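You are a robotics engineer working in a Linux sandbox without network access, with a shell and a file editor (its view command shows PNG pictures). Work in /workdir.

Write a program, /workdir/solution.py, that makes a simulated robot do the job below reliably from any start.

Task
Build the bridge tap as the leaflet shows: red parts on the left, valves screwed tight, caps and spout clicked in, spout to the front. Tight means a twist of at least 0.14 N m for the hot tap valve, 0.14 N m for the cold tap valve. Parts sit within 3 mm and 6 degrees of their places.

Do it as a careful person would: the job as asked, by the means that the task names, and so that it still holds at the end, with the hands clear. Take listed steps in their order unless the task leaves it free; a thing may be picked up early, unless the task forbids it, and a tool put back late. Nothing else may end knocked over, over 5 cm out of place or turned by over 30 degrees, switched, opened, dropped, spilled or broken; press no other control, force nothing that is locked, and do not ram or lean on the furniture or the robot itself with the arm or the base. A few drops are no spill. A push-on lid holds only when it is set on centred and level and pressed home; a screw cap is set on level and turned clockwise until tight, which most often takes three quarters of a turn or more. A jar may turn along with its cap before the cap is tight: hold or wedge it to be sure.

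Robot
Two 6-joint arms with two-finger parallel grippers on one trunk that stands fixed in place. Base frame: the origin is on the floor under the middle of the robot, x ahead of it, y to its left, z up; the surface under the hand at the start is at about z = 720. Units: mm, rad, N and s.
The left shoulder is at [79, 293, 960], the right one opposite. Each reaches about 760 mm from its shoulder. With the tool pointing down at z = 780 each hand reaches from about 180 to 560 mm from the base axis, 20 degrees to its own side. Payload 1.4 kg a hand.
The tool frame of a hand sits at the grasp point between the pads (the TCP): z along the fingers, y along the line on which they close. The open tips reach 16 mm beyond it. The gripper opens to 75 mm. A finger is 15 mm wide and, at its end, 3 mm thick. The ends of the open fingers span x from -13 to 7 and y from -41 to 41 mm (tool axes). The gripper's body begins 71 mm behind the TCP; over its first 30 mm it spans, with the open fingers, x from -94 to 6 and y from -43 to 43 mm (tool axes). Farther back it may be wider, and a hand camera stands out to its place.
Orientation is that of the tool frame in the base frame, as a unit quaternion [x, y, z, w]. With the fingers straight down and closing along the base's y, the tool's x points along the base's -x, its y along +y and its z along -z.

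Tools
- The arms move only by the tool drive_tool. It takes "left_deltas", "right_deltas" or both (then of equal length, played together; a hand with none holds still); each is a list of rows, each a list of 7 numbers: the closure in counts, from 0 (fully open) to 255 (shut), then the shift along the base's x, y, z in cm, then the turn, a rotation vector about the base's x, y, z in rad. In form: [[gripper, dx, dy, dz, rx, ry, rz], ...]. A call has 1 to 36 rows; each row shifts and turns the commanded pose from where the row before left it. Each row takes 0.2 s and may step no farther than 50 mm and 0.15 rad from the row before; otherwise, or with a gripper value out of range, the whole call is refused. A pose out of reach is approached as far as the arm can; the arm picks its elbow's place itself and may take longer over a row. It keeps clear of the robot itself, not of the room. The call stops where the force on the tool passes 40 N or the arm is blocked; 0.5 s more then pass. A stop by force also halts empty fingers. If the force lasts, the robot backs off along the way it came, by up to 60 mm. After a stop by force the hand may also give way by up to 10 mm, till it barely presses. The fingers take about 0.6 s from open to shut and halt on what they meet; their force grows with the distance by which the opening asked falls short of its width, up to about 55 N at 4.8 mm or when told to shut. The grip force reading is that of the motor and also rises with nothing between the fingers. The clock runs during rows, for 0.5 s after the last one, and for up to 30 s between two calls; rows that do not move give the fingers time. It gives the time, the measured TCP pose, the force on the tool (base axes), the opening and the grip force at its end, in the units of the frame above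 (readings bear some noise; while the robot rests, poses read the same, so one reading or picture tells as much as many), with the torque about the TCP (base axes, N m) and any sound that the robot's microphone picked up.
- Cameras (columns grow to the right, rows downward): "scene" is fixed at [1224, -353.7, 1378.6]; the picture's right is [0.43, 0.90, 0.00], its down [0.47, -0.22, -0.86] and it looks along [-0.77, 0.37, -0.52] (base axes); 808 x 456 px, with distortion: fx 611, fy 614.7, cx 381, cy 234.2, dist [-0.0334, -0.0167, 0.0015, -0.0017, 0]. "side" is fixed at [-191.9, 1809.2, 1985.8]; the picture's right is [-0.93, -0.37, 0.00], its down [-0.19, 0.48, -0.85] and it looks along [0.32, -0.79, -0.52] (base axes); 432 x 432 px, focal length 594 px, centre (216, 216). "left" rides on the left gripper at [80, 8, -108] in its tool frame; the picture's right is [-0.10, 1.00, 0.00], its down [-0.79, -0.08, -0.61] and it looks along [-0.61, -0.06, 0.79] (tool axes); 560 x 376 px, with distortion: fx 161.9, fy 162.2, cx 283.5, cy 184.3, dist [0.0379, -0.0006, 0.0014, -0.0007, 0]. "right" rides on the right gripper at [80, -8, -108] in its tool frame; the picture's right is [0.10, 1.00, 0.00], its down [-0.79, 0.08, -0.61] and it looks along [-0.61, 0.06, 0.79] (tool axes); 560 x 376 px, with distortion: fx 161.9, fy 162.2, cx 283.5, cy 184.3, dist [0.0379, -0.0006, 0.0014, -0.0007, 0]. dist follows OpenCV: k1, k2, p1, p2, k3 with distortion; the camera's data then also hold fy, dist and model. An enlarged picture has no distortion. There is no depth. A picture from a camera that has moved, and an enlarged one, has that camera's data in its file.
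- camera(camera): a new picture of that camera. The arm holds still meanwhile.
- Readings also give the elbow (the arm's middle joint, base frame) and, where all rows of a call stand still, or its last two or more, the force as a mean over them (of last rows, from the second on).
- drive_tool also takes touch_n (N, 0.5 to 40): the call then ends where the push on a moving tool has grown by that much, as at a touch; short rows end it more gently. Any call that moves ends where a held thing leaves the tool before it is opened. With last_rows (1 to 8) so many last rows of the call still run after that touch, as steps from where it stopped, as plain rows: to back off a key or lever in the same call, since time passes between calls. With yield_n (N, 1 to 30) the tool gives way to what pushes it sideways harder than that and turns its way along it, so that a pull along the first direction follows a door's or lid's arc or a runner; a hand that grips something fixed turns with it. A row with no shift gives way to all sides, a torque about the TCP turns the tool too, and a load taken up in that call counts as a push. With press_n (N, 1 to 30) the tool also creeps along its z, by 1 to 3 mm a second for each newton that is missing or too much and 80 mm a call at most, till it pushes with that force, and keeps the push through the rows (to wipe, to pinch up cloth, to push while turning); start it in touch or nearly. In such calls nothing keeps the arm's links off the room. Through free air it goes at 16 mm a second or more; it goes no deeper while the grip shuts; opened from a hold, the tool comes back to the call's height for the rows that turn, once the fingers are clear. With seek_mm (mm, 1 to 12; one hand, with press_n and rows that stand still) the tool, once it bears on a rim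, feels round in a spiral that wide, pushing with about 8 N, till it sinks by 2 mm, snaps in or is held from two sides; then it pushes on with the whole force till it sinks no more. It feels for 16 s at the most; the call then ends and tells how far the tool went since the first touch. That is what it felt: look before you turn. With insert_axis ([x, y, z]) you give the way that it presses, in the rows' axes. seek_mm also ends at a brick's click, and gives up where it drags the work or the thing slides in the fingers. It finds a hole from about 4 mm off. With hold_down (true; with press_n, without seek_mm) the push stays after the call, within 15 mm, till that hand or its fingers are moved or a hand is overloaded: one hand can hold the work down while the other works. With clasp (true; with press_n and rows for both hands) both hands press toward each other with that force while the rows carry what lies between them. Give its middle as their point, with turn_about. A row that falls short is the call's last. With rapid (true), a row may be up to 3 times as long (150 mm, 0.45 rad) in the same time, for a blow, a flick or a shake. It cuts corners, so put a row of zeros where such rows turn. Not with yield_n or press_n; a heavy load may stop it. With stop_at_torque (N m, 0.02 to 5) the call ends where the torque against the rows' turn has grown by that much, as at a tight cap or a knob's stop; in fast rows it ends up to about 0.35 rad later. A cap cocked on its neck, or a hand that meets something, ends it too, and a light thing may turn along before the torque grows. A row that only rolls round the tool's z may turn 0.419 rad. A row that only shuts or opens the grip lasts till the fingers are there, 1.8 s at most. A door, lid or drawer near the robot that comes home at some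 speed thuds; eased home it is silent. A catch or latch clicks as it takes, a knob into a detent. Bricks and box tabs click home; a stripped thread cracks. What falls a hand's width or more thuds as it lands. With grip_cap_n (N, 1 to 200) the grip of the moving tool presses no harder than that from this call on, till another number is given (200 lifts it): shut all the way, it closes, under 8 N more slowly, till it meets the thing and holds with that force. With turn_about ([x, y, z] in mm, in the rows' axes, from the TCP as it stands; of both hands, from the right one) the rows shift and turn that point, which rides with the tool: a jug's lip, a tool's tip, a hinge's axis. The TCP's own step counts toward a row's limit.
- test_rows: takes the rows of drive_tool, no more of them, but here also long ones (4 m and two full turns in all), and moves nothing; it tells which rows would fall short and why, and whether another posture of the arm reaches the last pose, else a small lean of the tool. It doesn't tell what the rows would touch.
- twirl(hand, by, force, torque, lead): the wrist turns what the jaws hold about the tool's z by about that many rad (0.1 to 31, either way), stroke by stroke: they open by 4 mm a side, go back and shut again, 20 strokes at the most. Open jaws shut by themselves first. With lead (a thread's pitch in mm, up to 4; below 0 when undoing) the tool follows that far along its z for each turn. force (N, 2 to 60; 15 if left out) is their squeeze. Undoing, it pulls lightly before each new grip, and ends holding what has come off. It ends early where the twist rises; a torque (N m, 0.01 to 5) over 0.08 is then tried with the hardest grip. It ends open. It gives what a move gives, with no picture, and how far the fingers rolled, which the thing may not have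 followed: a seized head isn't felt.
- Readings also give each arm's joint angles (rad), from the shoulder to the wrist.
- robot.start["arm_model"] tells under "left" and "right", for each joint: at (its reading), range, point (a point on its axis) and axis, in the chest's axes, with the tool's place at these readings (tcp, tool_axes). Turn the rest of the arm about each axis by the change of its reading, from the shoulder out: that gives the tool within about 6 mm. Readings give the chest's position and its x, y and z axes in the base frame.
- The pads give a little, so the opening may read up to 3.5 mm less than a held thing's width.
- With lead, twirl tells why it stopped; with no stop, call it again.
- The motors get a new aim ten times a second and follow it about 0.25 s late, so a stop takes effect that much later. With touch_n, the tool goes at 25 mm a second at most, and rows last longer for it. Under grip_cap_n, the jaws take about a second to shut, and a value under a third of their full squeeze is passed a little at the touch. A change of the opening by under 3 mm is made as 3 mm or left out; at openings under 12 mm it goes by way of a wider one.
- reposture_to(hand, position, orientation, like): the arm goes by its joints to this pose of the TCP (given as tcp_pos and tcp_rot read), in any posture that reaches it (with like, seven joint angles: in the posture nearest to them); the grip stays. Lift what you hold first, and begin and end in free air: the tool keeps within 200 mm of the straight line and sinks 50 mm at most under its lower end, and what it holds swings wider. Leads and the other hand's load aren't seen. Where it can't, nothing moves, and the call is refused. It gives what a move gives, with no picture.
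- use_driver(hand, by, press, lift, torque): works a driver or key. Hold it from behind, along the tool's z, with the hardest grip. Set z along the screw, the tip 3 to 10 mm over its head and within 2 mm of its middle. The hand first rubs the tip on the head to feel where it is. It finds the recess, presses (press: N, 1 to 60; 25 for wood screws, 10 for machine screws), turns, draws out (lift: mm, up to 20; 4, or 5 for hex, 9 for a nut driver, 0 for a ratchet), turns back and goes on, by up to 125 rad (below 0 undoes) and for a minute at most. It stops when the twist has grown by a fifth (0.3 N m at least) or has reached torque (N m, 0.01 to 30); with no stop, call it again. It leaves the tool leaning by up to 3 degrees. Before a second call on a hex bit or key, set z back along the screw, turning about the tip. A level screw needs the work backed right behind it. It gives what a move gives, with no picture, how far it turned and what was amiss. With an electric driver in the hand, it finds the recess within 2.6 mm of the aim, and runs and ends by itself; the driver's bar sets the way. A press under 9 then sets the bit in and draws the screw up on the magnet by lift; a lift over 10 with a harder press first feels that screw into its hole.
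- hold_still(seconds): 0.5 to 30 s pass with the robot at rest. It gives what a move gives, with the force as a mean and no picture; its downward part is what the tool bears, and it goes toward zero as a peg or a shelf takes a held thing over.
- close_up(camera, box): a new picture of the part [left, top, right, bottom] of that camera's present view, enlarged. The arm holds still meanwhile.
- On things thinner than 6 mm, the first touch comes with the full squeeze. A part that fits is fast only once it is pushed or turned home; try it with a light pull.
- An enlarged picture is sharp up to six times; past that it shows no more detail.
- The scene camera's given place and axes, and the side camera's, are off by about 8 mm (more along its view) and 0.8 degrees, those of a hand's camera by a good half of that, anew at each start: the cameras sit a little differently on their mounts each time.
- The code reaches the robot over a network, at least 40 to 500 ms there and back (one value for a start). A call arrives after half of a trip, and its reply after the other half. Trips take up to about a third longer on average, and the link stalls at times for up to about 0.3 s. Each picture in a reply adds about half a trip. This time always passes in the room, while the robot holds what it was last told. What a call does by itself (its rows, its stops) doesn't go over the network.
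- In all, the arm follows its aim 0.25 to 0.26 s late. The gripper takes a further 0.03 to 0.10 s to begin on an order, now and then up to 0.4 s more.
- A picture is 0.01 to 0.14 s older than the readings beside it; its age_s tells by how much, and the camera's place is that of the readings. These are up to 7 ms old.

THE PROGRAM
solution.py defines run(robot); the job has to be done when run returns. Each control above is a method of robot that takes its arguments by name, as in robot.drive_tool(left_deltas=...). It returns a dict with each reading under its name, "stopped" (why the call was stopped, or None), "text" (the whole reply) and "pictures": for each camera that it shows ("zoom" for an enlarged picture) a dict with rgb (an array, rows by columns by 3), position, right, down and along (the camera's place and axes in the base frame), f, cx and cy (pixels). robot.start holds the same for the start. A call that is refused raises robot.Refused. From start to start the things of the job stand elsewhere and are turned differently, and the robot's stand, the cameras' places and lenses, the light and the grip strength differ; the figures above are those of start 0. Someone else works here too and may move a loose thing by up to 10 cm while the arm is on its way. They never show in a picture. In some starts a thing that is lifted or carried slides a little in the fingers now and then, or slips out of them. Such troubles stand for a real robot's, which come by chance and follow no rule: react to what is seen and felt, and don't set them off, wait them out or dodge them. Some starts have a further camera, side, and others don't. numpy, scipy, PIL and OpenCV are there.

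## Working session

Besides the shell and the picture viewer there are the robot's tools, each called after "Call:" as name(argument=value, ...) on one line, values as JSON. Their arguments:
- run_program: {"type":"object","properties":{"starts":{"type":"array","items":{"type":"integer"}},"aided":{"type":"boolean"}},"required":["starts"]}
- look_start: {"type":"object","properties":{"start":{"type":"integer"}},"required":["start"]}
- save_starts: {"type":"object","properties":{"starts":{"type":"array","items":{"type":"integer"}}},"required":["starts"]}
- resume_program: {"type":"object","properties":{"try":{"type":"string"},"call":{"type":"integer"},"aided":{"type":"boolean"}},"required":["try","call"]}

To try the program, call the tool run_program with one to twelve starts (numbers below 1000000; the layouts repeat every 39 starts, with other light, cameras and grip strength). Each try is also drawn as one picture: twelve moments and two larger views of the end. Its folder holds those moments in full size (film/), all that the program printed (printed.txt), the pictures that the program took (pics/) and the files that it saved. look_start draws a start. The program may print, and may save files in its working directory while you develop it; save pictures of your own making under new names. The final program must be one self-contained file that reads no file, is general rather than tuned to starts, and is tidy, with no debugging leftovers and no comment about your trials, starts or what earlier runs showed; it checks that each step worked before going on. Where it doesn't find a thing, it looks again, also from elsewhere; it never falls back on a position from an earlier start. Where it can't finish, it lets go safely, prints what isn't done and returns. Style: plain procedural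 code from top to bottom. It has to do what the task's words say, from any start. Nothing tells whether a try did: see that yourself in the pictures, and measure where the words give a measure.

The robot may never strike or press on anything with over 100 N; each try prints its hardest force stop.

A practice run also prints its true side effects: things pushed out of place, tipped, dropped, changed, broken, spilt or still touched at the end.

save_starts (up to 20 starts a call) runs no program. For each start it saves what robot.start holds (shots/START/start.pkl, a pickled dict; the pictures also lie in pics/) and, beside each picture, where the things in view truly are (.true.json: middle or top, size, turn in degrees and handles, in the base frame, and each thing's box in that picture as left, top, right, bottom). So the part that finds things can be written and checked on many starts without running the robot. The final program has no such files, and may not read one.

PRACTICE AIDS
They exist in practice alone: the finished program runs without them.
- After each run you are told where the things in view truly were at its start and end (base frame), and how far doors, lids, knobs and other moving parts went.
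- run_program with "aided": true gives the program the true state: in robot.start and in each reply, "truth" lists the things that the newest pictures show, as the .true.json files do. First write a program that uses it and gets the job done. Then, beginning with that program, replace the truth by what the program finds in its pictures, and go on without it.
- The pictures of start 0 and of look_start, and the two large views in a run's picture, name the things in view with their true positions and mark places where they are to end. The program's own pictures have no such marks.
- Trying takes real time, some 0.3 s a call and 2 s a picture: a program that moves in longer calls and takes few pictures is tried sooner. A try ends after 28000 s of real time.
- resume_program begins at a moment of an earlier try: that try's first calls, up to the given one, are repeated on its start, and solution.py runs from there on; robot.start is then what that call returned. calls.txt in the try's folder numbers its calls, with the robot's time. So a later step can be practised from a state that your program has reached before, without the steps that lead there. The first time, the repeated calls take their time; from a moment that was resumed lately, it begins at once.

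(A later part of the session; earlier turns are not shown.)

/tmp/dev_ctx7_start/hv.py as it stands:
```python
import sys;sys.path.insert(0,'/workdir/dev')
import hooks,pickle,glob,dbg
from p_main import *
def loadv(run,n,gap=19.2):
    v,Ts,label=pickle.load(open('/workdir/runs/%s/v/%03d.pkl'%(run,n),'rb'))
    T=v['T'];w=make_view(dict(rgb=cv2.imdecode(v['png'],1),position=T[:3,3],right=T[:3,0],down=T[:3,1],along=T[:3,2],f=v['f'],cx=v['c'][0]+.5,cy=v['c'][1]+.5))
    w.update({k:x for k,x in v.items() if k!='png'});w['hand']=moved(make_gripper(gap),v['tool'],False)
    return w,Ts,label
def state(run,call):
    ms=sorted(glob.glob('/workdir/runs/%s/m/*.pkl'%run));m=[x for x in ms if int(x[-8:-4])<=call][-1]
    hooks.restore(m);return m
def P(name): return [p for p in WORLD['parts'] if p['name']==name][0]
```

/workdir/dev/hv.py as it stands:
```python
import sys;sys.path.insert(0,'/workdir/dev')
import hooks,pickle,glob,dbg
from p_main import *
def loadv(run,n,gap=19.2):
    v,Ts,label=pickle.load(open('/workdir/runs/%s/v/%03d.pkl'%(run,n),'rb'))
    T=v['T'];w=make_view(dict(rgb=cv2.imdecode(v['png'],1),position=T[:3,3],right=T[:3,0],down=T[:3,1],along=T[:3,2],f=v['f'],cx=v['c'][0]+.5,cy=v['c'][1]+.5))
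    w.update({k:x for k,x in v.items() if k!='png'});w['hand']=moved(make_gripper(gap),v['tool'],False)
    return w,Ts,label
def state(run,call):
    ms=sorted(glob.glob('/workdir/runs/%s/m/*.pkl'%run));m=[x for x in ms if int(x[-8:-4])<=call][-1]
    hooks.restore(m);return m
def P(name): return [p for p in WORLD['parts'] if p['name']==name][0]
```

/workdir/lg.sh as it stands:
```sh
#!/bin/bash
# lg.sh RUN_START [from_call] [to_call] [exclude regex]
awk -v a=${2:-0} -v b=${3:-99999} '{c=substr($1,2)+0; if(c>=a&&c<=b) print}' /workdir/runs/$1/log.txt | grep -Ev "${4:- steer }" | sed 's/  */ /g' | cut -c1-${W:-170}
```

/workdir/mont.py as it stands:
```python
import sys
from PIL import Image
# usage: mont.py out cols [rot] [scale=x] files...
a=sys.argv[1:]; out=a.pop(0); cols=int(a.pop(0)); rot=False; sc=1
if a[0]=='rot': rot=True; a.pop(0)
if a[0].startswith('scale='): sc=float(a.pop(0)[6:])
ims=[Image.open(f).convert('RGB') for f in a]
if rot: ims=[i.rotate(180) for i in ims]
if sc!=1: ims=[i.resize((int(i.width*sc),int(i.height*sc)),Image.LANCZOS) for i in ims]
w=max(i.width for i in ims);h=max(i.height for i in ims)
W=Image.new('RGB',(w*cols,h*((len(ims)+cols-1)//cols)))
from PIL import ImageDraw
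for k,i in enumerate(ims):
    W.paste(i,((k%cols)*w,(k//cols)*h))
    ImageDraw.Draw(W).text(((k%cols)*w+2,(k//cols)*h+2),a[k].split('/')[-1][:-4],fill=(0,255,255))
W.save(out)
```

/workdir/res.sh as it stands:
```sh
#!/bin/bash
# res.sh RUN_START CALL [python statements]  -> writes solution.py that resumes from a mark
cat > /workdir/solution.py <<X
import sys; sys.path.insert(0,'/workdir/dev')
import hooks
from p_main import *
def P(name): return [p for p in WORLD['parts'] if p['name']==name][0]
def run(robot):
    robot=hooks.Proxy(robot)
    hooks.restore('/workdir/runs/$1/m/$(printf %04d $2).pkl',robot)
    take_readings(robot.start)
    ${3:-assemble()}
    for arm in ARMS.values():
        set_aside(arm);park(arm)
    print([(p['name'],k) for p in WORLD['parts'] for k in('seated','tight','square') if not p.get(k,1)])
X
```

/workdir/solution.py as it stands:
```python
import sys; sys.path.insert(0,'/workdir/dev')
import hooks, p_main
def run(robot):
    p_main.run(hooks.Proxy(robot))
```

Call:
run_program(starts=[27,32,37,6,18,19,21,29,30,35,16,25], aided=true)

```text
start 27: the program ran to its end; ended at 1519 s after 689 calls; force stops 0; side effects: none; picture: runs/036_start27/film.png
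truly, at the start (base frame, mm): deck flange middle [438.0, -152.0, 744.0], turned -11.0 degrees; deck flange middle [334.0, 244.0, 726.0], turned 92.0 degrees; bridge body middle [285.0, -124.0, 738.0], turned 77.0 degrees; valve shroud middle [479.0, -325.0, 750.0], turned -7.0 degrees; cross handle middle [352.0, -350.0, 734.0], turned -171.0 degrees; valve shroud middle [541.0, -361.0, 750.0], turned 6.0 degrees; cross handle middle [437.0, -469.0, 746.0], turned -147.0 degrees; spout bush middle [461.0, 0.0, 755.0], turned 111.0 degrees; hot tap valve middle [655.0, -285.0, 774.0], turned -90.0 degrees; hot index cap middle [420.0, -285.0, 744.0], turned -90.0 degrees; cold tap valve middle [655.0, -350.0, 774.0], turned -90.0 degrees; cold index cap middle [420.0, -345.0, 744.0], turned -90.0 degrees; swan neck spout middle [611.0, 187.0, 760.0], turned 111.0 degrees; oak tap deck middle [560.0, -90.0, 770.0], turned -90.0 degrees; tap kit board middle [540.0, -90.0, 740.0], turned -90.0 degrees
truly, at the end (base frame, mm): deck flange middle [559.0, -180.0, 774.0], turned 111.0 degrees; deck flange middle [560.0, 0.0, 774.0], turned 64.0 degrees; bridge body middle [560.0, -90.0, 819.0], turned -90.0 degrees; valve shroud middle [560.0, -1.0, 862.0], turned 17.0 degrees; cross handle middle [559.0, -180.0, 882.0], turned -180.0 degrees; valve shroud middle [560.0, -180.0, 862.0], turned 27.0 degrees; cross handle middle [559.0, 0.0, 882.0], turned -90.0 degrees; spout bush middle [559.0, -90.0, 850.0], turned 110.0 degrees; hot tap valve middle [560.0, 0.0, 864.0], turned -59.0 degrees; hot index cap middle [560.0, 0.0, 897.0], turned -58.0 degrees; cold tap valve middle [559.0, -180.0, 864.0], turned -71.0 degrees; cold index cap middle [559.0, -180.0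, 897.0], turned -73.0 degrees; swan neck spout middle [500.0, -88.0, 950.0], turned -92.0 degrees
The tap is built.

start 32: the program ran to its end; ended at 2014 s after 816 calls; force stops 0; side effects: none; picture: runs/036_start32/film.png
truly, at the start (base frame, mm): deck flange middle [487.0, 18.0, 744.0], turned 74.0 degrees; deck flange middle [499.0, 452.0, 744.0], turned -146.0 degrees; bridge body middle [306.0, 149.0, 738.0], turned -69.0 degrees; valve shroud middle [531.0, -192.0, 750.0], turned -171.0 degrees; cross handle middle [387.0, -5.0, 728.0], turned -168.0 degrees; valve shroud middle [631.0, -127.0, 750.0], turned -113.0 degrees; cross handle middle [521.0, -275.0, 746.0], turned 71.0 degrees; spout bush middle [507.0, 113.0, 755.0], turned -121.0 degrees; hot tap valve middle [705.0, -135.0, 774.0], turned -90.0 degrees; hot index cap middle [475.0, -154.0, 744.0], turned 167.0 degrees; cold tap valve middle [705.0, -200.0, 774.0], turned -90.0 degrees; cold index cap middle [470.0, -195.0, 744.0], turned -90.0 degrees; swan neck spout middle [661.0, 337.0, 760.0], turned 111.0 degrees
truly, at the end (base frame, mm): deck flange middle [611.0, 150.0, 774.0], turned 88.0 degrees; deck flange middle [611.0, -31.0, 774.0], turned 167.0 degrees; bridge body middle [611.0, 60.0, 819.0], turned -90.0 degrees; valve shroud middle [611.0, -30.0, 862.0], turned -154.0 degrees; cross handle middle [612.0, 150.0, 882.0], turned -91.0 degrees; valve shroud middle [612.0, 150.0, 862.0], turned -69.0 degrees; cross handle middle [611.0, -30.0, 882.0], turned 90.0 degrees; spout bush middle [611.0, 60.0, 850.0], turned -107.0 degrees; hot tap valve middle [611.0, 150.0, 864.0], turned -44.0 degrees; hot index cap middle [611.0, 150.0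, 897.0], turned -163.0 degrees; cold tap valve middle [611.0, -30.0, 864.0], turned -74.0 degrees; cold index cap middle [611.0, -30.0, 897.0], turned -75.0 degrees; swan neck spout middle [552.0, 58.0, 950.0], turned -88.0 degrees
The tap is built.

start 37: the program ran to its end; ended at 1289 s after 610 calls; force stops 7, the hardest at 40 N; side effects: none; picture: runs/036_start37/film.png
truly, at the start (base frame, mm): deck flange middle [440.0, 120.0, 744.0], turned 175.0 degrees; deck flange middle [452.0, 236.0, 744.0], turned 11.0 degrees; bridge body middle [388.0, -21.0, 769.0], turned 139.0 degrees; valve shroud middle [394.0, -226.0, 732.0], turned -32.0 degrees; cross handle middle [631.0, -352.0, 746.0], turned -38.0 degrees; valve shroud middle [405.0, -335.0, 740.0], turned -18.0 degrees; cross handle middle [514.0, -450.0, 746.0], turned -145.0 degrees; spout bush middle [505.0, 146.0, 755.0], turned 148.0 degrees; hot tap valve middle [705.0, -285.0, 774.0], turned -90.0 degrees; hot index cap middle [470.0, -285.0, 744.0], turned -90.0 degrees; cold tap valve middle [705.0, -350.0, 774.0], turned -90.0 degrees; cold index cap middle [486.0, -326.0, 744.0], turned 11.0 degrees; swan neck spout middle [661.0, 187.0, 760.0], turned 110.0 degrees; oak tap deck middle [610.0, -90.0, 770.0], turned -90.0 degrees; tap kit board middle [590.0, -90.0, 740.0], turned -90.0 degrees
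truly, at the end (base frame, mm): deck flange middle [610.0, 0.0, 774.0], turned 173.0 degrees; deck flange middle [610.0, -179.0, 774.0], turned -35.0 degrees; bridge body middle [610.0, -90.0, 819.0], turned -90.0 degrees; valve shroud middle [394.0, -226.0, 732.0], turned -32.0 degrees; cross handle middle [631.0, -352.0, 746.0], turned -38.0 degrees; valve shroud middle [404.0, -335.0, 739.0], turned -17.0 degrees; cross handle middle [514.0, -450.0, 746.0], turned -145.0 degrees; spout bush middle [505.0, 146.0, 755.0], turned 148.0 degrees; hot tap valve middle [610.0, 0.0, 864.0], turned -75.0 degrees; hot index cap middle [470.0, -285.0, 744.0], turned -90.0 degrees; cold tap valve middle [609.0, -180.0, 864.0], turned -75.0 degrees; cold index cap middle [486.0, -326.0, 744.0], turned 11.0 degrees; swan neck spout middle [661.0, 187.0, 760.0], turned 112.0 degrees
Not done: the cold valve is not tight, the hot shroud is not seated, the cold shroud is not seated, the hot handle is not seated, the cold handle is not seated, the hot cap is not seated, the cold cap is not seated, the bush is not seated, the spout is not seated.

start 6: the program ran to its end; ended at 1507 s after 724 calls; force stops 0; side effects: none; picture: runs/036_start6/film.png
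truly, at the start (base frame, mm): deck flange middle [400.0, 137.0, 735.0], turned 41.0 degrees; deck flange middle [451.0, 402.0, 744.0], turned -77.0 degrees; bridge body middle [374.0, -28.0, 769.0], turned -18.0 degrees; valve shroud middle [386.0, -238.0, 732.0], turned 90.0 degrees; cross handle middle [645.0, -192.0, 746.0], turned 86.0 degrees; valve shroud middle [377.0, -140.0, 732.0], turned 97.0 degrees; cross handle middle [545.0, -290.0, 746.0], turned -90.0 degrees; spout bush middle [436.0, 267.0, 755.0], turned -154.0 degrees; hot tap valve middle [705.0, -185.0, 774.0], turned -90.0 degrees; hot index cap middle [477.0, -165.0, 744.0], turned 151.0 degrees; cold tap valve middle [705.0, -250.0, 774.0], turned -90.0 degrees; cold index cap middle [470.0, -245.0, 744.0], turned -90.0 degrees; swan neck spout middle [661.0, 287.0, 760.0], turned 111.0 degrees; tap kit board middle [590.0, 10.0, 740.0], turned -90.0 degrees; oak tap deck middle [610.0, 10.0, 770.0], turned -90.0 degrees
truly, at the end (base frame, mm): deck flange middle [610.0, 99.0, 774.0], turned 58.0 degrees; deck flange middle [610.0, -81.0, 774.0], turned -149.0 degrees; bridge body middle [611.0, 9.0, 819.0], turned -90.0 degrees; valve shroud middle [611.0, -81.0, 862.0], turned 92.0 degrees; cross handle middle [611.0, 99.0, 882.0], turned 91.0 degrees; valve shroud middle [610.0, 99.0, 862.0], turned 129.0 degrees; cross handle middle [611.0, -81.0, 882.0], turned -90.0 degrees; spout bush middle [611.0, 10.0, 850.0], turned -167.0 degrees; hot tap valve middle [611.0, 99.0, 864.0], turned -91.0 degrees; hot index cap middle [611.0, 99.0, 897.0], turned -179.0 degrees; cold tap valve middle [611.0, -81.0, 864.0], turned -74.0 degrees; cold index cap middle [611.0, -81.0, 897.0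], turned -90.0 degrees; swan neck spout middle [552.0, 10.0, 950.0], turned -90.0 degrees
The tap is built.

start 18: the program ran to its end; ended at 2634 s after 1372 calls; force stops 1, the hardest at 40 N; side effects: none; picture: runs/036_start18/film.png
truly, at the start (base frame, mm): deck flange middle [422.0, 184.0, 726.0], turned -54.0 degrees; deck flange middle [516.0, 338.0, 744.0], turned 19.0 degrees; bridge body middle [446.0, -8.0, 769.0], turned -113.0 degrees; valve shroud middle [513.0, -165.0, 750.0], turned -167.0 degrees; cross handle middle [453.0, -251.0, 735.0], turned 23.0 degrees; valve shroud middle [572.0, -306.0, 750.0], turned -17.0 degrees; cross handle middle [510.0, -389.0, 746.0], turned 110.0 degrees; spout bush middle [496.0, 186.0, 755.0], turned -122.0 degrees; hot tap valve middle [755.0, -235.0, 774.0], turned -90.0 degrees; hot index cap middle [520.0, -235.0, 744.0], turned -90.0 degrees; cold tap valve middle [755.0, -300.0, 774.0], turned -90.0 degrees; cold index cap middle [520.0, -295.0, 744.0], turned -90.0 degrees; swan neck spout middle [711.0, 237.0, 760.0], turned 110.0 degrees; tap kit board middle [640.0, -40.0, 740.0], turned -90.0 degrees; oak tap deck middle [660.0, -40.0, 770.0], turned -90.0 degrees
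truly, at the end (base frame, mm): deck flange middle [661.0, -131.0, 774.0], turned -120.0 degrees; deck flange middle [662.0, 50.0, 774.0], turned -24.0 degrees; bridge body middle [661.0, -40.0, 819.0], turned -90.0 degrees; valve shroud middle [660.0, 50.0, 862.0], turned 167.0 degrees; cross handle middle [660.0, 50.0, 882.0], turned 90.0 degrees; valve shroud middle [660.0, -130.0, 862.0], turned -104.0 degrees; cross handle middle [660.0, -130.0, 882.0], turned 179.0 degrees; spout bush middle [662.0, -40.0, 860.0], turned -150.0 degrees; hot tap valve middle [661.0, 50.0, 864.0], turned -56.0 degrees; hot index cap middle [661.0, 50.0, 897.0], turned -44.0 degrees; cold tap valve middle [661.0, -130.0, 864.0], turned -75.0 degrees; cold index cap middle [661.0, -130.0, 897.0], turned -73.0 degrees; swan neck spout middle [711.0, 237.0, 760.0], turned 112.0 degrees
Not done: the hot handle is not square, the cold handle is not square, the bush is not seated, the spout is not seated.

start 19: the program ran to its end; ended at 2336 s after 1132 calls; force stops 3, the hardest at 49 N; side effects: none; picture: runs/036_start19/film.png
truly, at the start (base frame, mm): deck flange middle [489.0, 225.0, 744.0], turned -121.0 degrees; deck flange middle [435.0, 397.0, 744.0], turned 134.0 degrees; bridge body middle [393.0, -60.0, 759.0], turned -81.0 degrees; valve shroud middle [487.0, -76.0, 750.0], turned -8.0 degrees; cross handle middle [539.0, -164.0, 746.0], turned 1.0 degrees; valve shroud middle [621.0, -141.0, 750.0], turned -154.0 degrees; cross handle middle [492.0, -279.0, 746.0], turned 18.0 degrees; spout bush middle [400.0, 193.0, 737.0], turned 127.0 degrees; hot tap valve middle [705.0, -135.0, 774.0], turned -90.0 degrees; hot index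 cap middle [470.0, -135.0, 744.0], turned -90.0 degrees; cold tap valve middle [705.0, -200.0, 774.0], turned -90.0 degrees; cold index cap middle [470.0, -195.0, 744.0], turned -90.0 degrees; swan neck spout middle [661.0, 337.0, 760.0], turned 111.0 degrees; oak tap deck middle [610.0, 60.0, 770.0], turned -90.0 degrees; tap kit board middle [590.0, 60.0, 740.0], turned -90.0 degrees
truly, at the end (base frame, mm): deck flange middle [609.0, -31.0, 774.0], turned 163.0 degrees; deck flange middle [610.0, 150.0, 774.0], turned 105.0 degrees; bridge body middle [610.0, 60.0, 819.0], turned -90.0 degrees; valve shroud middle [610.0, 149.0, 862.0], turned 98.0 degrees; cross handle middle [610.0, 149.0, 882.0], turned -1.0 degrees; valve shroud middle [609.0, -30.0, 862.0], turned -118.0 degrees; cross handle middle [609.0, -31.0, 882.0], turned 91.0 degrees; spout bush middle [609.0, 59.0, 849.0], turned 113.0 degrees; hot tap valve middle [610.0, 150.0, 864.0], turned -74.0 degrees; hot index cap middle [610.0, 150.0, 897.0], turned -56.0 degrees; cold tap valve middle [609.0, -30.0, 864.0], turned -73.0 degrees; cold index cap middle [609.0, -30.0, 897.0], turned -72.0 degrees; swan neck spout middle [550.0, 58.0, 950.0], turned -88.0 degrees
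The tap is built.

start 21: the program ran to its end; ended at 1031 s after 410 calls; force stops 0; side effects: none; picture: runs/036_start21/film.png
truly, at the start (base frame, mm): deck flange middle [409.0, 106.0, 737.0], turned 95.0 degrees; deck flange middle [493.0, 253.0, 744.0], turned 38.0 degrees; bridge body middle [374.0, -6.0, 769.0], turned -167.0 degrees; valve shroud middle [439.0, -202.0, 750.0], turned 59.0 degrees; cross handle middle [545.0, -295.0, 746.0], turned -90.0 degrees; valve shroud middle [625.0, -355.0, 750.0], turned -90.0 degrees; cross handle middle [523.0, -447.0, 746.0], turned 1.0 degrees; spout bush middle [506.0, 83.0, 755.0], turned -103.0 degrees; hot tap valve middle [705.0, -285.0, 774.0], turned -90.0 degrees; hot index cap middle [451.0, -282.0, 744.0], turned 33.0 degrees; cold tap valve middle [705.0, -350.0, 774.0], turned -90.0 degrees; cold index cap middle [470.0, -345.0, 744.0], turned -90.0 degrees; swan neck spout middle [661.0, 187.0, 760.0], turned 110.0 degrees; oak tap deck middle [610.0, -90.0, 770.0], turned -90.0 degrees; tap kit board middle [590.0, -90.0, 740.0], turned -90.0 degrees
truly, at the end (base frame, mm): deck flange middle [609.0, -1.0, 774.0], turned -23.0 degrees; deck flange middle [609.0, -181.0, 774.0], turned -21.0 degrees; bridge body middle [610.0, -90.0, 819.0], turned -90.0 degrees; valve shroud middle [439.0, -202.0, 750.0], turned 59.0 degrees; cross handle middle [545.0, -295.0, 746.0], turned -90.0 degrees; valve shroud middle [625.0, -355.0, 750.0], turned -90.0 degrees; cross handle middle [523.0, -447.0, 746.0], turned 1.0 degrees; spout bush middle [506.0, 83.0, 755.0], turned -103.0 degrees; hot tap valve middle [610.0, 0.0, 864.0], turned -58.0 degrees; hot index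 cap middle [451.0, -282.0, 744.0], turned 33.0 degrees; cold tap valve middle [704.0, -350.0, 774.0], turned -80.0 degrees; cold index cap middle [470.0, -345.0, 744.0], turned -90.0 degrees; swan neck spout middle [661.0, 187.0, 760.0], turned 112.0 degrees
Not done: the cold valve is not seated, the hot shroud is not seated, the cold shroud is not seated, the hot handle is not seated, the cold handle is not seated, the hot cap is not seated, the cold cap is not seated, the bush is not seated, the spout is not seated.

start 29: the program ran to its end; ended at 2103 s after 991 calls; force stops 1, the hardest at 40 N; side effects: none; picture: runs/036_start29/film.png
truly, at the start (base frame, mm): deck flange middle [507.0, 291.0, 744.0], turned -78.0 degrees; deck flange middle [470.0, 388.0, 744.0], turned -29.0 degrees; bridge body middle [404.0, 43.0, 769.0], turned -149.0 degrees; valve shroud middle [641.0, -254.0, 750.0], turned 82.0 degrees; cross handle middle [545.0, -195.0, 746.0], turned -90.0 degrees; valve shroud middle [402.0, -165.0, 732.0], turned -100.0 degrees; cross handle middle [538.0, -317.0, 746.0], turned 171.0 degrees; spout bush middle [399.0, 284.0, 737.0], turned -40.0 degrees; hot tap valve middle [705.0, -185.0, 774.0], turned -90.0 degrees; hot index cap middle [470.0, -185.0, 744.0], turned -90.0 degrees; cold tap valve middle [705.0, -250.0, 774.0], turned -90.0 degrees; cold index cap middle [470.0, -245.0, 744.0], turned -90.0 degrees; swan neck spout middle [661.0, 287.0, 760.0], turned 111.0 degrees; oak tap deck middle [610.0, 10.0, 770.0], turned -90.0 degrees; tap kit board middle [590.0, 10.0, 740.0], turned -90.0 degrees
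truly, at the end (base frame, mm): deck flange middle [609.0, -79.0, 774.0], turned -140.0 degrees; deck flange middle [610.0, 101.0, 774.0], turned -46.0 degrees; bridge body middle [499.0, 255.0, 760.0], turned -40.0 degrees; valve shroud middle [595.0, 230.0, 766.0], turned 146.0 degrees; cross handle middle [471.0, 361.0, 762.0], turned -35.0 degrees; valve shroud middle [458.0, 346.0, 759.0], turned -35.0 degrees; cross handle middle [608.0, 245.0, 769.0], turned 140.0 degrees; spout bush middle [519.0, 278.0, 762.0], turned -40.0 degrees; hot tap valve middle [460.0, 348.0, 760.0], turned -39.0 degrees; hot index cap middle [481.0, 373.0, 763.0], turned -39.0 degrees; cold tap valve middle [597.0, 231.0, 767.0], turned -38.0 degrees; cold index cap middle [618.0, 256.0, 769.0], turned -38.0 degrees; swan neck spout middle [578.0, 353.0, 829.0], turned -40.0 degrees
Not done: the hot handle is not square, the cold handle is not square, the spout is not seated.

start 30: the program ran to its end; ended at 1075 s after 443 calls; force stops 0; side effects: none; picture: runs/036_start30/film.png
truly, at the start (base frame, mm): deck flange middle [488.0, 251.0, 744.0], turned -26.0 degrees; deck flange middle [435.0, 347.0, 744.0], turned 112.0 degrees; bridge body middle [413.0, 12.0, 769.0], turned -118.0 degrees; valve shroud middle [407.0, -254.0, 740.0], turned 164.0 degrees; cross handle middle [536.0, -188.0, 746.0], turned -4.0 degrees; valve shroud middle [627.0, -272.0, 750.0], turned 52.0 degrees; cross handle middle [541.0, -328.0, 746.0], turned 143.0 degrees; spout bush middle [375.0, 197.0, 737.0], turned -36.0 degrees; hot tap valve middle [705.0, -185.0, 774.0], turned -90.0 degrees; hot index cap middle [457.0, -186.0, 744.0], turned 3.0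 degrees; cold tap valve middle [705.0, -250.0, 774.0], turned -90.0 degrees; cold index cap middle [470.0, -245.0, 744.0], turned -90.0 degrees; swan neck spout middle [661.0, 287.0, 760.0], turned 110.0 degrees; oak tap deck middle [610.0, 10.0, 770.0], turned -90.0 degrees; tap kit board middle [590.0, 10.0, 740.0], turned -90.0 degrees
truly, at the end (base frame, mm): deck flange middle [609.0, -80.0, 774.0], turned -104.0 degrees; deck flange middle [610.0, 99.0, 774.0], turned 81.0 degrees; bridge body middle [610.0, 10.0, 819.0], turned -90.0 degrees; valve shroud middle [406.0, -254.0, 740.0], turned 162.0 degrees; cross handle middle [536.0, -188.0, 746.0], turned -4.0 degrees; valve shroud middle [627.0, -272.0, 750.0], turned 52.0 degrees; cross handle middle [541.0, -328.0, 746.0], turned 143.0 degrees; spout bush middle [375.0, 197.0, 737.0], turned -36.0 degrees; hot tap valve middle [610.0, 100.0, 864.0], turned -75.0 degrees; hot index cap middle [457.0, -186.0, 744.0], turned 3.0 degrees; cold tap valve middle [679.0, -64.0, 763.0], turned -100.0 degrees; cold index cap middle [470.0, -245.0, 744.0], turned -90.0 degrees; swan neck spout middle [661.0, 287.0, 760.0], turned 112.0 degrees
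Not done: the cold valve is not tight, the hot shroud is not seated, the cold shroud is not seated, the hot handle is not seated, the cold handle is not seated, the hot cap is not seated, the cold cap is not seated, the bush is not seated, the spout is not seated.

start 35: the program ran to its end; ended at 1668 s after 799 calls; force stops 0; side effects: none; picture: runs/036_start35/film.png
truly, at the start (base frame, mm): deck flange middle [378.0, 210.0, 726.0], turned -129.0 degrees; deck flange middle [496.0, 314.0, 744.0], turned 149.0 degrees; bridge body middle [417.0, 24.0, 769.0], turned -150.0 degrees; valve shroud middle [398.0, -130.0, 732.0], turned -93.0 degrees; cross handle middle [630.0, -309.0, 746.0], turned -126.0 degrees; valve shroud middle [399.0, -228.0, 732.0], turned 57.0 degrees; cross handle middle [495.0, -400.0, 746.0], turned -75.0 degrees; spout bush middle [446.0, 134.0, 755.0], turned 179.0 degrees; hot tap valve middle [705.0, -235.0, 774.0], turned -90.0 degrees; hot index cap middle [470.0, -235.0, 744.0], turned -90.0 degrees; cold tap valve middle [705.0, -300.0, 774.0], turned -90.0 degrees; cold index cap middle [487.0, -313.0, 744.0], turned 56.0 degrees; swan neck spout middle [661.0, 237.0, 760.0], turned 111.0 degrees; oak tap deck middle [610.0, -40.0, 770.0], turned -90.0 degrees; tap kit board middle [590.0, -40.0, 740.0], turned -90.0 degrees
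truly, at the end (base frame, mm): deck flange middle [610.0, 50.0, 774.0], turned -143.0 degrees; deck flange middle [609.0, -129.0, 774.0], turned 70.0 degrees; bridge body middle [610.0, -39.0, 819.0], turned -90.0 degrees; valve shroud middle [611.0, 51.0, 862.0], turned -93.0 degrees; cross handle middle [610.0, -129.0, 882.0], turned -89.0 degrees; valve shroud middle [611.0, -129.0, 862.0], turned 55.0 degrees; cross handle middle [610.0, 51.0, 882.0], turned 0.0 degrees; spout bush middle [611.0, -40.0, 850.0], turned 148.0 degrees; hot tap valve middle [610.0, 51.0, 864.0], turned -62.0 degrees; hot index cap middle [610.0, 51.0, 897.0], turned -76.0 degrees; cold tap valve middle [610.0, -129.0, 864.0], turned -73.0 degrees; cold index cap middle [610.0, -129.0, 897.0], turned 73.0 degrees; swan neck spout middle [546.0, -40.0, 948.0], turned -89.0 degrees
The tap is built.

start 16: the program ran to its end; ended at 1588 s after 719 calls; force stops 0; side effects: none; picture: runs/036_start16/film.png
truly, at the start (base frame, mm): deck flange middle [337.0, 86.0, 726.0], turned 87.0 degrees; deck flange middle [439.0, 240.0, 744.0], turned 141.0 degrees; bridge body middle [428.0, -90.0, 777.0], turned -90.0 degrees; valve shroud middle [511.0, -318.0, 750.0], turned 92.0 degrees; cross handle middle [357.0, -182.0, 735.0], turned 7.0 degrees; valve shroud middle [313.0, -371.0, 732.0], turned -136.0 degrees; cross handle middle [498.0, -460.0, 746.0], turned -126.0 degrees; spout bush middle [327.0, 6.0, 737.0], turned 74.0 degrees; hot tap valve middle [655.0, -285.0, 774.0], turned -90.0 degrees; hot index cap middle [402.0, -274.0, 744.0], turned 168.0 degrees; cold tap valve middle [655.0, -350.0, 774.0], turned -90.0 degrees; cold index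 cap middle [420.0, -345.0, 744.0], turned -90.0 degrees; swan neck spout middle [611.0, 187.0, 760.0], turned 110.0 degrees; oak tap deck middle [560.0, -90.0, 770.0], turned -90.0 degrees; tap kit board middle [540.0, -90.0, 740.0], turned -90.0 degrees
truly, at the end (base frame, mm): deck flange middle [560.0, 0.0, 774.0], turned 88.0 degrees; deck flange middle [560.0, -180.0, 774.0], turned 16.0 degrees; bridge body middle [561.0, -90.0, 819.0], turned -90.0 degrees; valve shroud middle [561.0, 0.0, 862.0], turned 135.0 degrees; cross handle middle [560.0, -180.0, 882.0], turned -90.0 degrees; valve shroud middle [560.0, -179.0, 862.0], turned -14.0 degrees; cross handle middle [561.0, 0.0, 882.0], turned -91.0 degrees; spout bush middle [561.0, -90.0, 849.0], turned 62.0 degrees; hot tap valve middle [561.0, 0.0, 864.0], turned -74.0 degrees; hot index cap middle [561.0, 0.0, 897.0], turned -159.0 degrees; cold tap valve middle [560.0, -180.0, 864.0], turned -70.0 degrees; cold index cap middle [560.0, -180.0, 897.0], turned -75.0 degrees; swan neck spout middle [502.0, -89.0, 950.0], turned -91.0 degrees
The tap is built.

start 25: the program ran to its end; ended at 1427 s after 667 calls; force stops 0; side effects: none; picture: runs/036_start25/film.png
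truly, at the start (base frame, mm): deck flange middle [347.0, 260.0, 726.0], turned 92.0 degrees; deck flange middle [454.0, 418.0, 744.0], turned 5.0 degrees; bridge body middle [365.0, 54.0, 769.0], turned 114.0 degrees; valve shroud middle [314.0, -174.0, 732.0], turned 19.0 degrees; cross handle middle [495.0, -95.0, 746.0], turned -90.0 degrees; valve shroud middle [610.0, -81.0, 750.0], turned 178.0 degrees; cross handle middle [456.0, -250.0, 746.0], turned -118.0 degrees; spout bush middle [473.0, 112.0, 755.0], turned -8.0 degrees; hot tap valve middle [655.0, -85.0, 774.0], turned -90.0 degrees; hot index cap middle [420.0, -85.0, 744.0], turned -90.0 degrees; cold tap valve middle [655.0, -150.0, 774.0], turned -90.0 degrees; cold index cap middle [420.0, -145.0, 744.0], turned -90.0 degrees; swan neck spout middle [611.0, 387.0, 760.0], turned 111.0 degrees; oak tap deck middle [560.0, 110.0, 770.0], turned -90.0 degrees; tap kit board middle [540.0, 110.0, 740.0], turned -90.0 degrees
truly, at the end (base frame, mm): deck flange middle [560.0, 199.0, 774.0], turned 77.0 degrees; deck flange middle [560.0, 20.0, 774.0], turned -35.0 degrees; bridge body middle [560.0, 110.0, 819.0], turned -90.0 degrees; valve shroud middle [560.0, 20.0, 862.0], turned -110.0 degrees; cross handle middle [560.0, 200.0, 882.0], turned -90.0 degrees; valve shroud middle [560.0, 200.0, 862.0], turned 179.0 degrees; cross handle middle [560.0, 20.0, 882.0], turned -90.0 degrees; spout bush middle [560.0, 110.0, 849.0], turned 8.0 degrees; hot tap valve middle [560.0, 200.0, 864.0], turned -73.0 degrees; hot index cap middle [560.0, 200.0, 897.0], turned -61.0 degrees; cold tap valve middle [560.0, 20.0, 864.0], turned -75.0 degrees; cold index cap middle [560.0, 20.0, 897.0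], turned -73.0 degrees; swan neck spout middle [501.0, 111.0, 950.0], turned -91.0 degrees
The tap is built.
```

```bash
cd /workdir
from(){ grep "MARK $2" runs/$1/log.txt | head -1 | sed 's/\[\([0-9]*\).*/\1/'; }; W=150 ./lg.sh 036_start37 $(from 036_start37 "screw cold") 9999 " steer |paint|overlook|travel" | sed 's/; the commanded pose is now the measured one//' | awk 'NR<5||NR>12' | head -70
```

```text
[360 813] #165 seated 0.63 0.50 off [-0.7 0.2 -0.9] h 5.9 yaw 16.1
[360 813] MARK screw cold valve cpu 155
[360 813] strokes right [ 45. 80. -55.]
[361 817] TRUTH bridge body [613. -90. 820. 6.] y-90 hot tap valve [617. 0. 865. 6.] y-75 cold tap valve [ 618. -180. 871. 6.] y-79
[373 832] TRUTH cold tap valve [ 617. -180. 870. 5.] y-98
[374 834] TRUTH bridge body [613. -90. 820. 6.] y-90 hot tap valve [618. 0. 865. 6.] y-75
[375 836] TRUTH hot tap valve [616. 0. 865. 5.] y-75
[375 836] REPLY ['stopped in row 6 (right hand): the force on the tool passed its limit at 40 N (the readings are from after the stop); the commanded 
[376 837] TRUTH hot tap valve [618. 0. 865. 6.] y-75
[378 840] TRUTH bridge body [609. -90. 819. 0.] y-90 hot tap valve [609. 0. 864. 0.] y-75 cold tap valve [ 609. -180. 869. 0.] y-100
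[380 848] REPLY ['stopped in row 2 (right hand): the force on the tool passed its limit at 40 N (the readings are from after the stop); the commanded 
[382 848] #169 seated 0.14 0.12 off [-16.6 -14.9 12.9] h 6.6 yaw 1.6
[383 851] TRUTH bridge body [611. -91. 819. 0.] y-90 hot tap valve [611. -1. 864. 0.] y-75
[389 866] TRUTH cold tap valve [ 611. -180. 869. 0.] y-100
[390 866] #170 seated 0.43 0.37 off [ 4.1 -1.3 -1.1] h 5.5 yaw -9.9
[395 874] TRUTH cold tap valve [ 609. -180. 869. 0.] y-100
[399 888] #171 seated 0.45 0.34 off [13.6 -0.1 8.5] h 4.5 yaw -22.5
[399 888] strokes right [ 45. 80. -55.]
[401 891] #172 seated 0.40 0.35 off [16.1 -0.3 2.5] h 4.9 yaw -23.7
[402 893] REPLY ['stopped in row 6 (right hand): the force on the tool passed its limit at 40 N (the readings are from after the stop); the commanded 
[404 894] #173 seated 0.44 0.40 off [18.8 -2.1 4.6] h 4.8 yaw -23.1
[409 902] TRUTH bridge body [609. -90. 819. 1.] y-90 hot tap valve [609. 0. 864. 1.] y-75
[410 909] TRUTH deck flange [ 611. -181. 774. 0.] y-34
[411 910] TRUTH cold tap valve [ 611. -181. 868. 0.] y1
[412 910] #174 seated 0.05 0.03 off [-0.6 1. 2.6] h 6.0 yaw -6.1
[413 911] REPLY ['stopped in row 1 (right hand): the force on the tool passed its limit at 40 N (the readings are from after the stop); the commanded 
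[416 916] TRUTH bridge body [611. -91. 819. 0.] y-90
[418 919] TRUTH bridge body [612. -90. 820. 3.] y-90 hot tap valve [614. 0. 865. 3.] y-75 cold tap valve [ 614. -180. 870. 3.] y0
[419 920] TRUTH bridge body [611. -91. 819. 0.] y-90 hot tap valve [611. -1. 864. 0.] y-75 cold tap valve [ 611. -181. 868. 0.] y0
[420 927] TRUTH cold tap valve [ 609. -181. 868. 1.] y0
[421 927] #175 seated 0.50 0.35 off [9.2 0.6 5.8] h 3.9 yaw -27.3
[427 942] TRUTH bridge body [609. -91. 820. 3.] y-90 hot tap valve [607. -1. 865. 3.] y-75 cold tap valve [ 607. -181. 868. 3.] y-135
[428 943] TRUTH bridge body [610. -92. 819. 0.] y-90 hot tap valve [610. -2. 864. 0.] y-75 cold tap valve [ 610. -182. 867. 0.] y-136
[428 943] REPLY ['stopped in row 3 (right hand): the force on the tool passed its limit at 40 N (the readings are from after the stop); the commanded 
[431 951] #176 seated 0.03 0.05 off [-2.1 -3.1 -3.1] h 3.9 yaw -30.6
[435 958] TRUTH cold tap valve [ 608. -181. 868. 1.] y-135
[436 959] TRUTH bridge body [609. -91. 820. 3.] y-90 hot tap valve [606. -1. 865. 3.] y-75 cold tap valve [ 606. -181. 868. 3.] y-135
[437 966] TRUTH bridge body [610. -91. 819. 1.] y-90 hot tap valve [610. -1. 864. 1.] y-75 cold tap valve [ 609. -181. 867. 1.] y91
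[440 974] #177 seated 0.50 0.32 off [ 4.7 -0.7 0.5] h 3.1 yaw 0.7
[444 985] TRUTH cold tap valve [ 611. -181. 866. 0.] y-44
[445 992] TRUTH cold tap valve [ 609. -181. 866. 0.] y-44
[446 992] #178 seated 0.47 0.32 off [12.9 0.7 9.2] h 2.1 yaw -13.6
[452 1007] TRUTH hot tap valve [608. -1. 865. 2.] y-75 cold tap valve [ 608. -181. 866. 2.] y-179
[453 1008] TRUTH hot tap valve [611. -1. 864. 0.] y-75 cold tap valve [ 610. -181. 865. 0.] y177
[453 1008] REPLY ['stopped in row 3 (right hand): the force on the tool passed its limit at 40 N (the readings are from after the stop); the commanded
[455 1016] TRUTH bridge body [608. -91. 820. 6.] y-90 hot tap valve [603. -1. 865. 6.] y-75 cold tap valve [ 603. -181. 867. 6.] y180
[456 1016] #179 seated 0.06 0.00 off [ 0.2 -0.5 -1.6] h 2.0 yaw 6.8
[459 1022] TRUTH bridge body [611. -91. 819. 0.] y-90 hot tap valve [611. -1. 864. 0.] y-75 cold tap valve [ 611. -181. 865. 0.] y180
[460 1024] TRUTH bridge body [609. -91. 820. 2.] y-90 hot tap valve [608. -1. 865. 2.] y-75 cold tap valve [ 607. -181. 866. 3.] y180
[462 1032] TRUTH hot tap valve [610. -1. 864. 1.] y-75 cold tap valve [ 609. -181. 865. 1.] y46
[463 1033] TRUTH bridge body [610. -91. 819. 0.] y-90
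[465 1040] #180 seated 0.50 0.31 off [ 4.9 -1.5 0. ] h 0.8 yaw 16.3
[471 1058] #181 seated 0.44 0.34 off [11.6 -0.6 6.7] h 0.1 yaw 15.8
[476 1076] TRUTH bridge body [607. -91. 820. 6.] y-90 hot tap valve [603. -1. 865. 6.] y-75 cold tap valve [ 603. -181. 865. 6.] y-75
[477 1076] #182 seated 0.07 0.00 off [-0. 0.5 -2.9] h 0.1 yaw 15.5
[478 1077] TRUTH bridge body [611. -91. 819. 0.] y-90 hot tap valve [611. -1. 864. 0.] y-75 cold tap valve [ 611. -181. 864. 0.] y-74
[479 1077] #183 seated 0.11 0.02 off [-1. -1.7 1.8] h -0.3 yaw 6.4
[490 1100] TRUTH hot tap valve [613. 0. 864. 1.] y-75 cold tap valve [ 613. -180. 864. 1.] y-74
[490 1100] tighten gap 0.00 stopped False gone 0.00
[491 1101] TRUTH hot tap valve [611. 0. 864. 0.] y-75 cold tap valve [ 611. -180. 864. 0.] y-74
[492 1101] #184 seated 0.51 0.45 off [ 0.4 2.6 -2.8] h -0.3 yaw 15.7
[503 1118] tighten gap 34.50 stopped False gone 0.00
[505 1119] #185 seated 0.45 0.51 off [ 0.1 -0.2 -3. ] h -0.2 yaw 15.8
[516 1139] tighten gap 34.50 stopped False gone 0.00
[518 1140] #186 seated 0.53 0.49 off [ 0.5 -1.1 -2.3] h -0.0 yaw 16.2
[529 1159] TRUTH hot tap valve [609. -1. 864. 1.] y-75 cold tap valve [ 609. -181. 864. 1.] y-74
[529 1159] tighten gap 34.50 stopped False gone 0.00
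[531 1160] #187 seated 0.45 0.50 off [-0.5 1.3 -2.7] h -0.1 yaw 16.1
[542 1179] TRUTH cold tap valve [ 611. -180. 864. 0.] y-74
[542 1179] tighten gap 34.50 stopped False gone 0.00
```

```bash
cd /workdir; from(){ grep "MARK $2" runs/$1/log.txt | head -1 | sed 's/\[\([0-9]*\).*/\1/'; }; W=150 ./lg.sh 036_start21 $(from 036_start21 "cold valve") 9999 " steer |paint|overlook|travel|scan" | head -40; echo; W=150 ./lg.sh 036_start30 $(from 036_start30 "cold valve") 9999 " steer |paint|overlook|travel|scan" | head -60
```

```text
[289 742] MARK cold valve cpu 90
[289 742] PLAN cold valve -0.75 right None 0 [1, 23] -0.31 -0.45 0 0
[292 753] #119 cold valve 0.51 [ 0.8 -0.81 -2.35]
[294 756] #120 cold valve 0.46 [ 0.14 -0.94 -0.29]
[298 764] gripped cold valve 7.90 8.20
[299 767] REPLY ['stopped in row 7 (right hand): the held thing left the tool; the commanded pose is now the measured one'] [[0.5, -0.3, -0.3], [0.02,
[300 768] LOST cold valve 0.00
[300 768] MARK cold valve cpu 90
[316 809] #128 spot [419. 311.]: bush 18 T88 [432. 278. 746.]
[319 817] #130 spot [701. 235.]: shroud -9 T109 [695. 223. 754.]
[319 817] #131 spot [715. 173.]: handle -24 T0 [735. 164. 732.]
[320 817] #132 spot [741. 321.]: bush -5 T85 [719. 352. 727.]
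[320 817] SURVEY cold valve? hot shroud135:448,-198,742,T0 cold shroud119:636,-352,740,T0 hot handle142:552,-291,742,T0 cold handle151:532,-443,742,T0
[324 831] #134 spot [ 197. -283.]: bush -15 T81 [ 195. -296. 726.]
[327 838] #136 spot [ 581. -221.]: bush -29 T79 [ 591. -223. 743.]
[328 838] #137 spot [559. -97.]: shroud -82 T100 [567. -89. 752.]
[331 845] #139 spot [589. -57.]: cap -45 T90 [580. -75. 743.]
[331 845] #140 spot [589. -79.]: cap -46 T87 [583. -74. 742.]
[332 845] #141 spot [ 571. -221.]: shroud -20 T99 [ 564. -215. 752.]
[337 861] #144 spot [ 569. -229.]: cap -51 T89 [ 597. -246. 743.]
[340 866] #146 spot [593. -91.]: cap -43 T96 [589. -76. 743.]
[340 866] #147 spot [593. -57.]: cap -43 T96 [589. -76. 743.]
[341 866] #148 spot [ 573. -229.]: cap -55 T91 [ 572. -248. 743.]
[344 879] #150 spot [ 155. -383.]: bush 15 T87 [ 166. -364. 728.]
[345 879] #151 spot [ 165. -415.]: shroud -9 T109 [ 155. -390. 736.]
[352 894] #155 spot [ 165. -485.]: bush 17 T96 [ 163. -484. 730.]
[352 894] #156 spot [ 175. -451.]: shroud 30 T84 [ 169. -448. 730.]
[362 922] #161 spot [563. 55.]: cap -0 T84 [563. 54. 742.]
[362 922] #162 spot [559. 31.]: shroud -1 T94 [575. 55. 751.]
[363 922] #163 spot [559. -71.]: shroud -74 T100 [559. -92. 752.]
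[363 922] #164 spot [ 561. -103.]: bush -82 T0 [526. -78. 733.]
[366 931] #166 spot [565. 55.]: shroud -33 T99 [563. 62. 752.]
[367 931] #167 spot [601. -85.]: cap -38 T89 [589. -91. 742.]
[368 931] #168 spot [ 559. -105.]: shroud -70 T0 [575. -96. 734.]
[369 931] #169 spot [639. 63.]: bush -10 T83 [606. 52. 779.]
[370 931] #170 spot [559. -73.]: shroud -70 T104 [559. -94. 753.]
[371 931] #171 spot [709. 143.]: handle -33 T0 [721. 161. 732.]
[374 948] #173 spot [265. -39.]: cap -52 T87 [277. -50. 724.]
[375 948] #174 spot [235. 35.]: cap -59 T90 [248. 27. 725.]
[378 957] #176 spot [565. 53.]: cap 0 T80 [566. 66. 742.]

[292 746] MARK cold valve cpu 102
[292 746] PLAN cold valve -0.70 right None 0 [1, 22] -0.26 -0.44 0 0
[295 757] #130 cold valve 0.59 [-2.9 1.33 1.23]
[297 760] #131 cold valve 0.53 [-0.66 0.23 0.15]
[301 768] gripped cold valve 7.90 8.20
[304 777] #132 seat 0.51 [-0.8 -1.2 0.2] held 0.42 [24. 0.2 32.4] at [ 1.7 2.4 40.7]
[304 777] line up 0 off [-1.66 1.3 ] 20.74 tilt [-0.18 -0.96 0. ]
[310 787] #133 seat 0.55 [-0.2 0.2 -0.1] held 0.43 [24.1 0.2 32.2] at [ 1.6 -0.8 25.3]
[310 787] line up 1 off [ 0.52 -1.39] 5.31 tilt [ 0.48 -0.56 -0.01]
[312 789] #134 seat 0.53 [ 0.2 -0.1 0. ] held 0.43 [24.1 0.2 32.2] at [ 1.3 0.3 25.6]
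[312 789] line up 2 off [ 0.19 -0.22] 5.58 tilt [ 0.31 -0.54 -0. ]
[312 789] MARK lined cold valve cpu 104
[314 792] #135 seat 0.55 [-0.4 -0.6 -1.7] held 0.41 [24. 0.2 32.2] at [ 0.4 0.1 17.6]
[314 792] press 3 3 1
[316 798] #136 seat 0.58 [ 0.1 -0.5 2.2] held 0.38 [23.6 0.2 32.6] at [0.8 0.8 5.3]
[318 801] #137 seat 0.58 [-0. 0.2 -1.9] held 0.38 [23.7 0.3 32.6] at [0.7 0.7 5.2]
[319 803] TRUTH cold tap valve [609. -81. 870. 0.] y-58
[322 807] #138 seated 0.55 0.55 off [-1.1 -1.4 0. ] h 5.8 yaw 32.3
[322 807] MARK screw cold valve cpu 105
[322 807] strokes right [ 60. 85. -40.]
[324 813] #139 seated 0.48 0.36 off [ 5.8 -2.9 1. ] h 5.5 yaw 34.1
[326 817] #140 seated 0.56 0.45 off [ 2.2 -4.8 -2.1] h 4.9 yaw 28.1
[331 826] TRUTH cold tap valve [606. -81. 882. 3.] y-36
[332 833] TRUTH cold tap valve [605. -95. 885. 3.] y-160
[333 835] TRUTH cold tap valve [604. -99. 884. 5.] y-161
[334 841] TRUTH cold tap valve [679. -65. 763. 59.] y-104
[335 841] #141 seated 0.60 0.25 off [ 1.4 -3.8 -1.1] h 4.4 yaw 13.5
[344 866] #142 seated 0.61 0.21 off [ 1.2 -4.2 -2.8] h 5.6 yaw 7.5
[350 884] #143 seated 0.61 0.23 off [ 1.4 -3.8 -1.1] h 3.9 yaw 5.8
[356 903] #144 seated 0.67 0.22 off [ 1.8 -4.3 -1.2] h 2.8 yaw 5.0
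[365 928] #145 seated 0.55 0.25 off [ 2.1 -3.6 -1.2] h 4.9 yaw -2.4
[365 928] strokes right [ 60. 85. -40.]
[367 931] #146 seated 0.50 0.09 off [ 4.9 -3.1 -0.3] h 1.2 yaw -16.4
[369 936] #147 seated 0.64 0.24 off [ 2.4 -4.1 -0.8] h -0.7 yaw -9.5
[371 938] #148 seated 0.54 0.15 off [ 2.2 -3.7 -1.5] h 1.0 yaw -32.8
[375 948] tighten gap 0.00 stopped False gone 0.00
[377 949] #149 seated 0.48 0.08 off [-2.6 -2.5 -0.9] h -1.1 yaw -10.6
[385 966] tighten gap 0.00 stopped False gone 0.00
[387 968] #150 seated 0.61 0.19 off [-2.5 -0.3 -0.8] h -4.5 yaw -31.5
[393 981] tighten gap 0.00 stopped False gone 0.00
[395 983] #151 seated 0.45 0.11 off [-2.1 -2.7 -0.8] h -6.6 yaw -20.4
[400 995] tighten gap 34.80 stopped False gone 0.00
[402 996] #152 seated 0.60 0.14 off [-1.8 -0.6 -0.6] h -9.3 yaw -35.0
[407 1007] tighten gap 35.20 stopped False gone 0.00
[409 1008] #153 seated 0.57 0.26 off [-1.9 -0.9 -0.9] h -11.7 yaw -58.0
[413 1017] tighten gap 35.60 stopped False gone 0.00
[415 1018] #154 seated 0.54 0.18 off [-2.6 -0.4 -1.1] h -11.6 yaw -76.0
[420 1028] tighten gap 34.50 stopped False gone 0.00
[422 1030] #155 seated 0.49 0.24 off [-2.2 -0.8 -1.2] h -11.6 yaw -95.9
[426 1038] tighten gap 35.40 stopped False gone 0.00
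[428 1040] #156 seated 0.46 0.19 off [-2.9 -1.7 -1.1] h -11.7 yaw -93.7
[433 1051] tighten gap 35.40 stopped False gone 0.00
[435 1052] #157 seated 0.54 0.14 off [-2.8 -0.3 -0.9] h -11.6 yaw -93.5
[440 1064] tighten gap 35.40 stopped False gone 0.00
```

```bash
cd /workdir; W=150 ./lg.sh 036_start37 355 380 "paint|overlook" | sed 's/; the commanded pose is now the measured one//' | head -36; W=150 ./lg.sh 036_start30 322 335 "paint|overlook"; python3 mont.py /tmp/m.jpg 3 runs/036_start37/v/{166,167,169}.jpg runs/036_start30/v/{139,140,141}.jpg
```

```text
[356 808] #164 seat 0.63 [ 1. 1.2 -0.1] held 0.35 [22.3 0. 31.7] at [1.1 0.1 4.8]
[357 809] TRUTH cold tap valve [ 610. -180. 870. 1.] y-74
[360 813] #165 seated 0.63 0.50 off [-0.7 0.2 -0.9] h 5.9 yaw 16.1
[360 813] MARK screw cold valve cpu 155
[360 813] strokes right [ 45. 80. -55.]
[360 813] travel right [ 581.02 -195.91 929.44] rows 15 spare 2.00
[361 817] TRUTH bridge body [613. -90. 820. 6.] y-90 hot tap valve [617. 0. 865. 6.] y-75 cold tap valve [ 618. -180. 871. 6.] y-79
[362 817] #166 seated 0.05 0.03 off [ 3.9 -2.1 -0.9] h 4.6 yaw 12.4
[363 819] REPLY ['stopped in row 5 (right hand): the force on the tool passed its limit at 40 N (the readings are from after the stop); the commanded 
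[364 820] TRUTH bridge body [612. -90. 820. 4.] y-90 hot tap valve [616. 0. 865. 4.] y-75 cold tap valve [ 616. -180. 870. 4.] y-92
[365 820] #167 seated 0.19 0.18 off [20.1 -1.9 8.7] h 4.6 yaw 16.7
[367 825] TRUTH bridge body [613. -90. 820. 6.] y-90 hot tap valve [618. 0. 865. 6.] y-75 cold tap valve [ 618. -180. 871. 6.] y-93
[369 828] steer 4 [ 5.91 -0.79 1.32 -0.19 -1.26 0.56]
[370 829] TRUTH bridge body [610. -90. 819. 0.] y-90 hot tap valve [609. 0. 864. 0.] y-75 cold tap valve [ 610. -180. 869. 0.] y-93
[371 830] TRUTH bridge body [612. -90. 820. 4.] y-90 hot tap valve [615. 0. 865. 4.] y-75 cold tap valve [ 615. -180. 870. 4.] y-93
[372 830] #168 seated 0.25 0.22 off [24. 0.8 4. ] h 6.5 yaw -3.1
[373 832] TRUTH cold tap valve [ 617. -180. 870. 5.] y-98
[374 834] TRUTH bridge body [613. -90. 820. 6.] y-90 hot tap valve [618. 0. 865. 6.] y-75
[375 836] TRUTH hot tap valve [616. 0. 865. 5.] y-75
[375 836] REPLY ['stopped in row 6 (right hand): the force on the tool passed its limit at 40 N (the readings are from after the stop); the commanded 
[376 837] TRUTH hot tap valve [618. 0. 865. 6.] y-75
[377 839] steer 4 [ 8.38 -2.74 2.85 -1.12 -1.75 0.57]
[378 840] TRUTH bridge body [609. -90. 819. 0.] y-90 hot tap valve [609. 0. 864. 0.] y-75 cold tap valve [ 609. -180. 869. 0.] y-100
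[380 848] REPLY ['stopped in row 2 (right hand): the force on the tool passed its limit at 40 N (the readings are from after the stop); the commanded 
[322 807] #138 seated 0.55 0.55 off [-1.1 -1.4 0. ] h 5.8 yaw 32.3
[322 807] MARK screw cold valve cpu 105
[322 807] strokes right [ 60. 85. -40.]
[322 807] travel right [593.37 -92.4 927.27] rows 11 spare 0.84
[324 813] #139 seated 0.48 0.36 off [ 5.8 -2.9 1. ] h 5.5 yaw 34.1
[326 817] #140 seated 0.56 0.45 off [ 2.2 -4.8 -2.1] h 4.9 yaw 28.1
[330 825] steer 4 [-0.55 -0.03 -1.31 0.22 -0.36 -0.51]
[331 826] TRUTH cold tap valve [606. -81. 882. 3.] y-36
[332 833] TRUTH cold tap valve [605. -95. 885. 3.] y-160
[333 835] TRUTH cold tap valve [604. -99. 884. 5.] y-161
[334 841] TRUTH cold tap valve [679. -65. 763. 59.] y-104
[335 841] #141 seated 0.60 0.25 off [ 1.4 -3.8 -1.1] h 4.4 yaw 13.5
```

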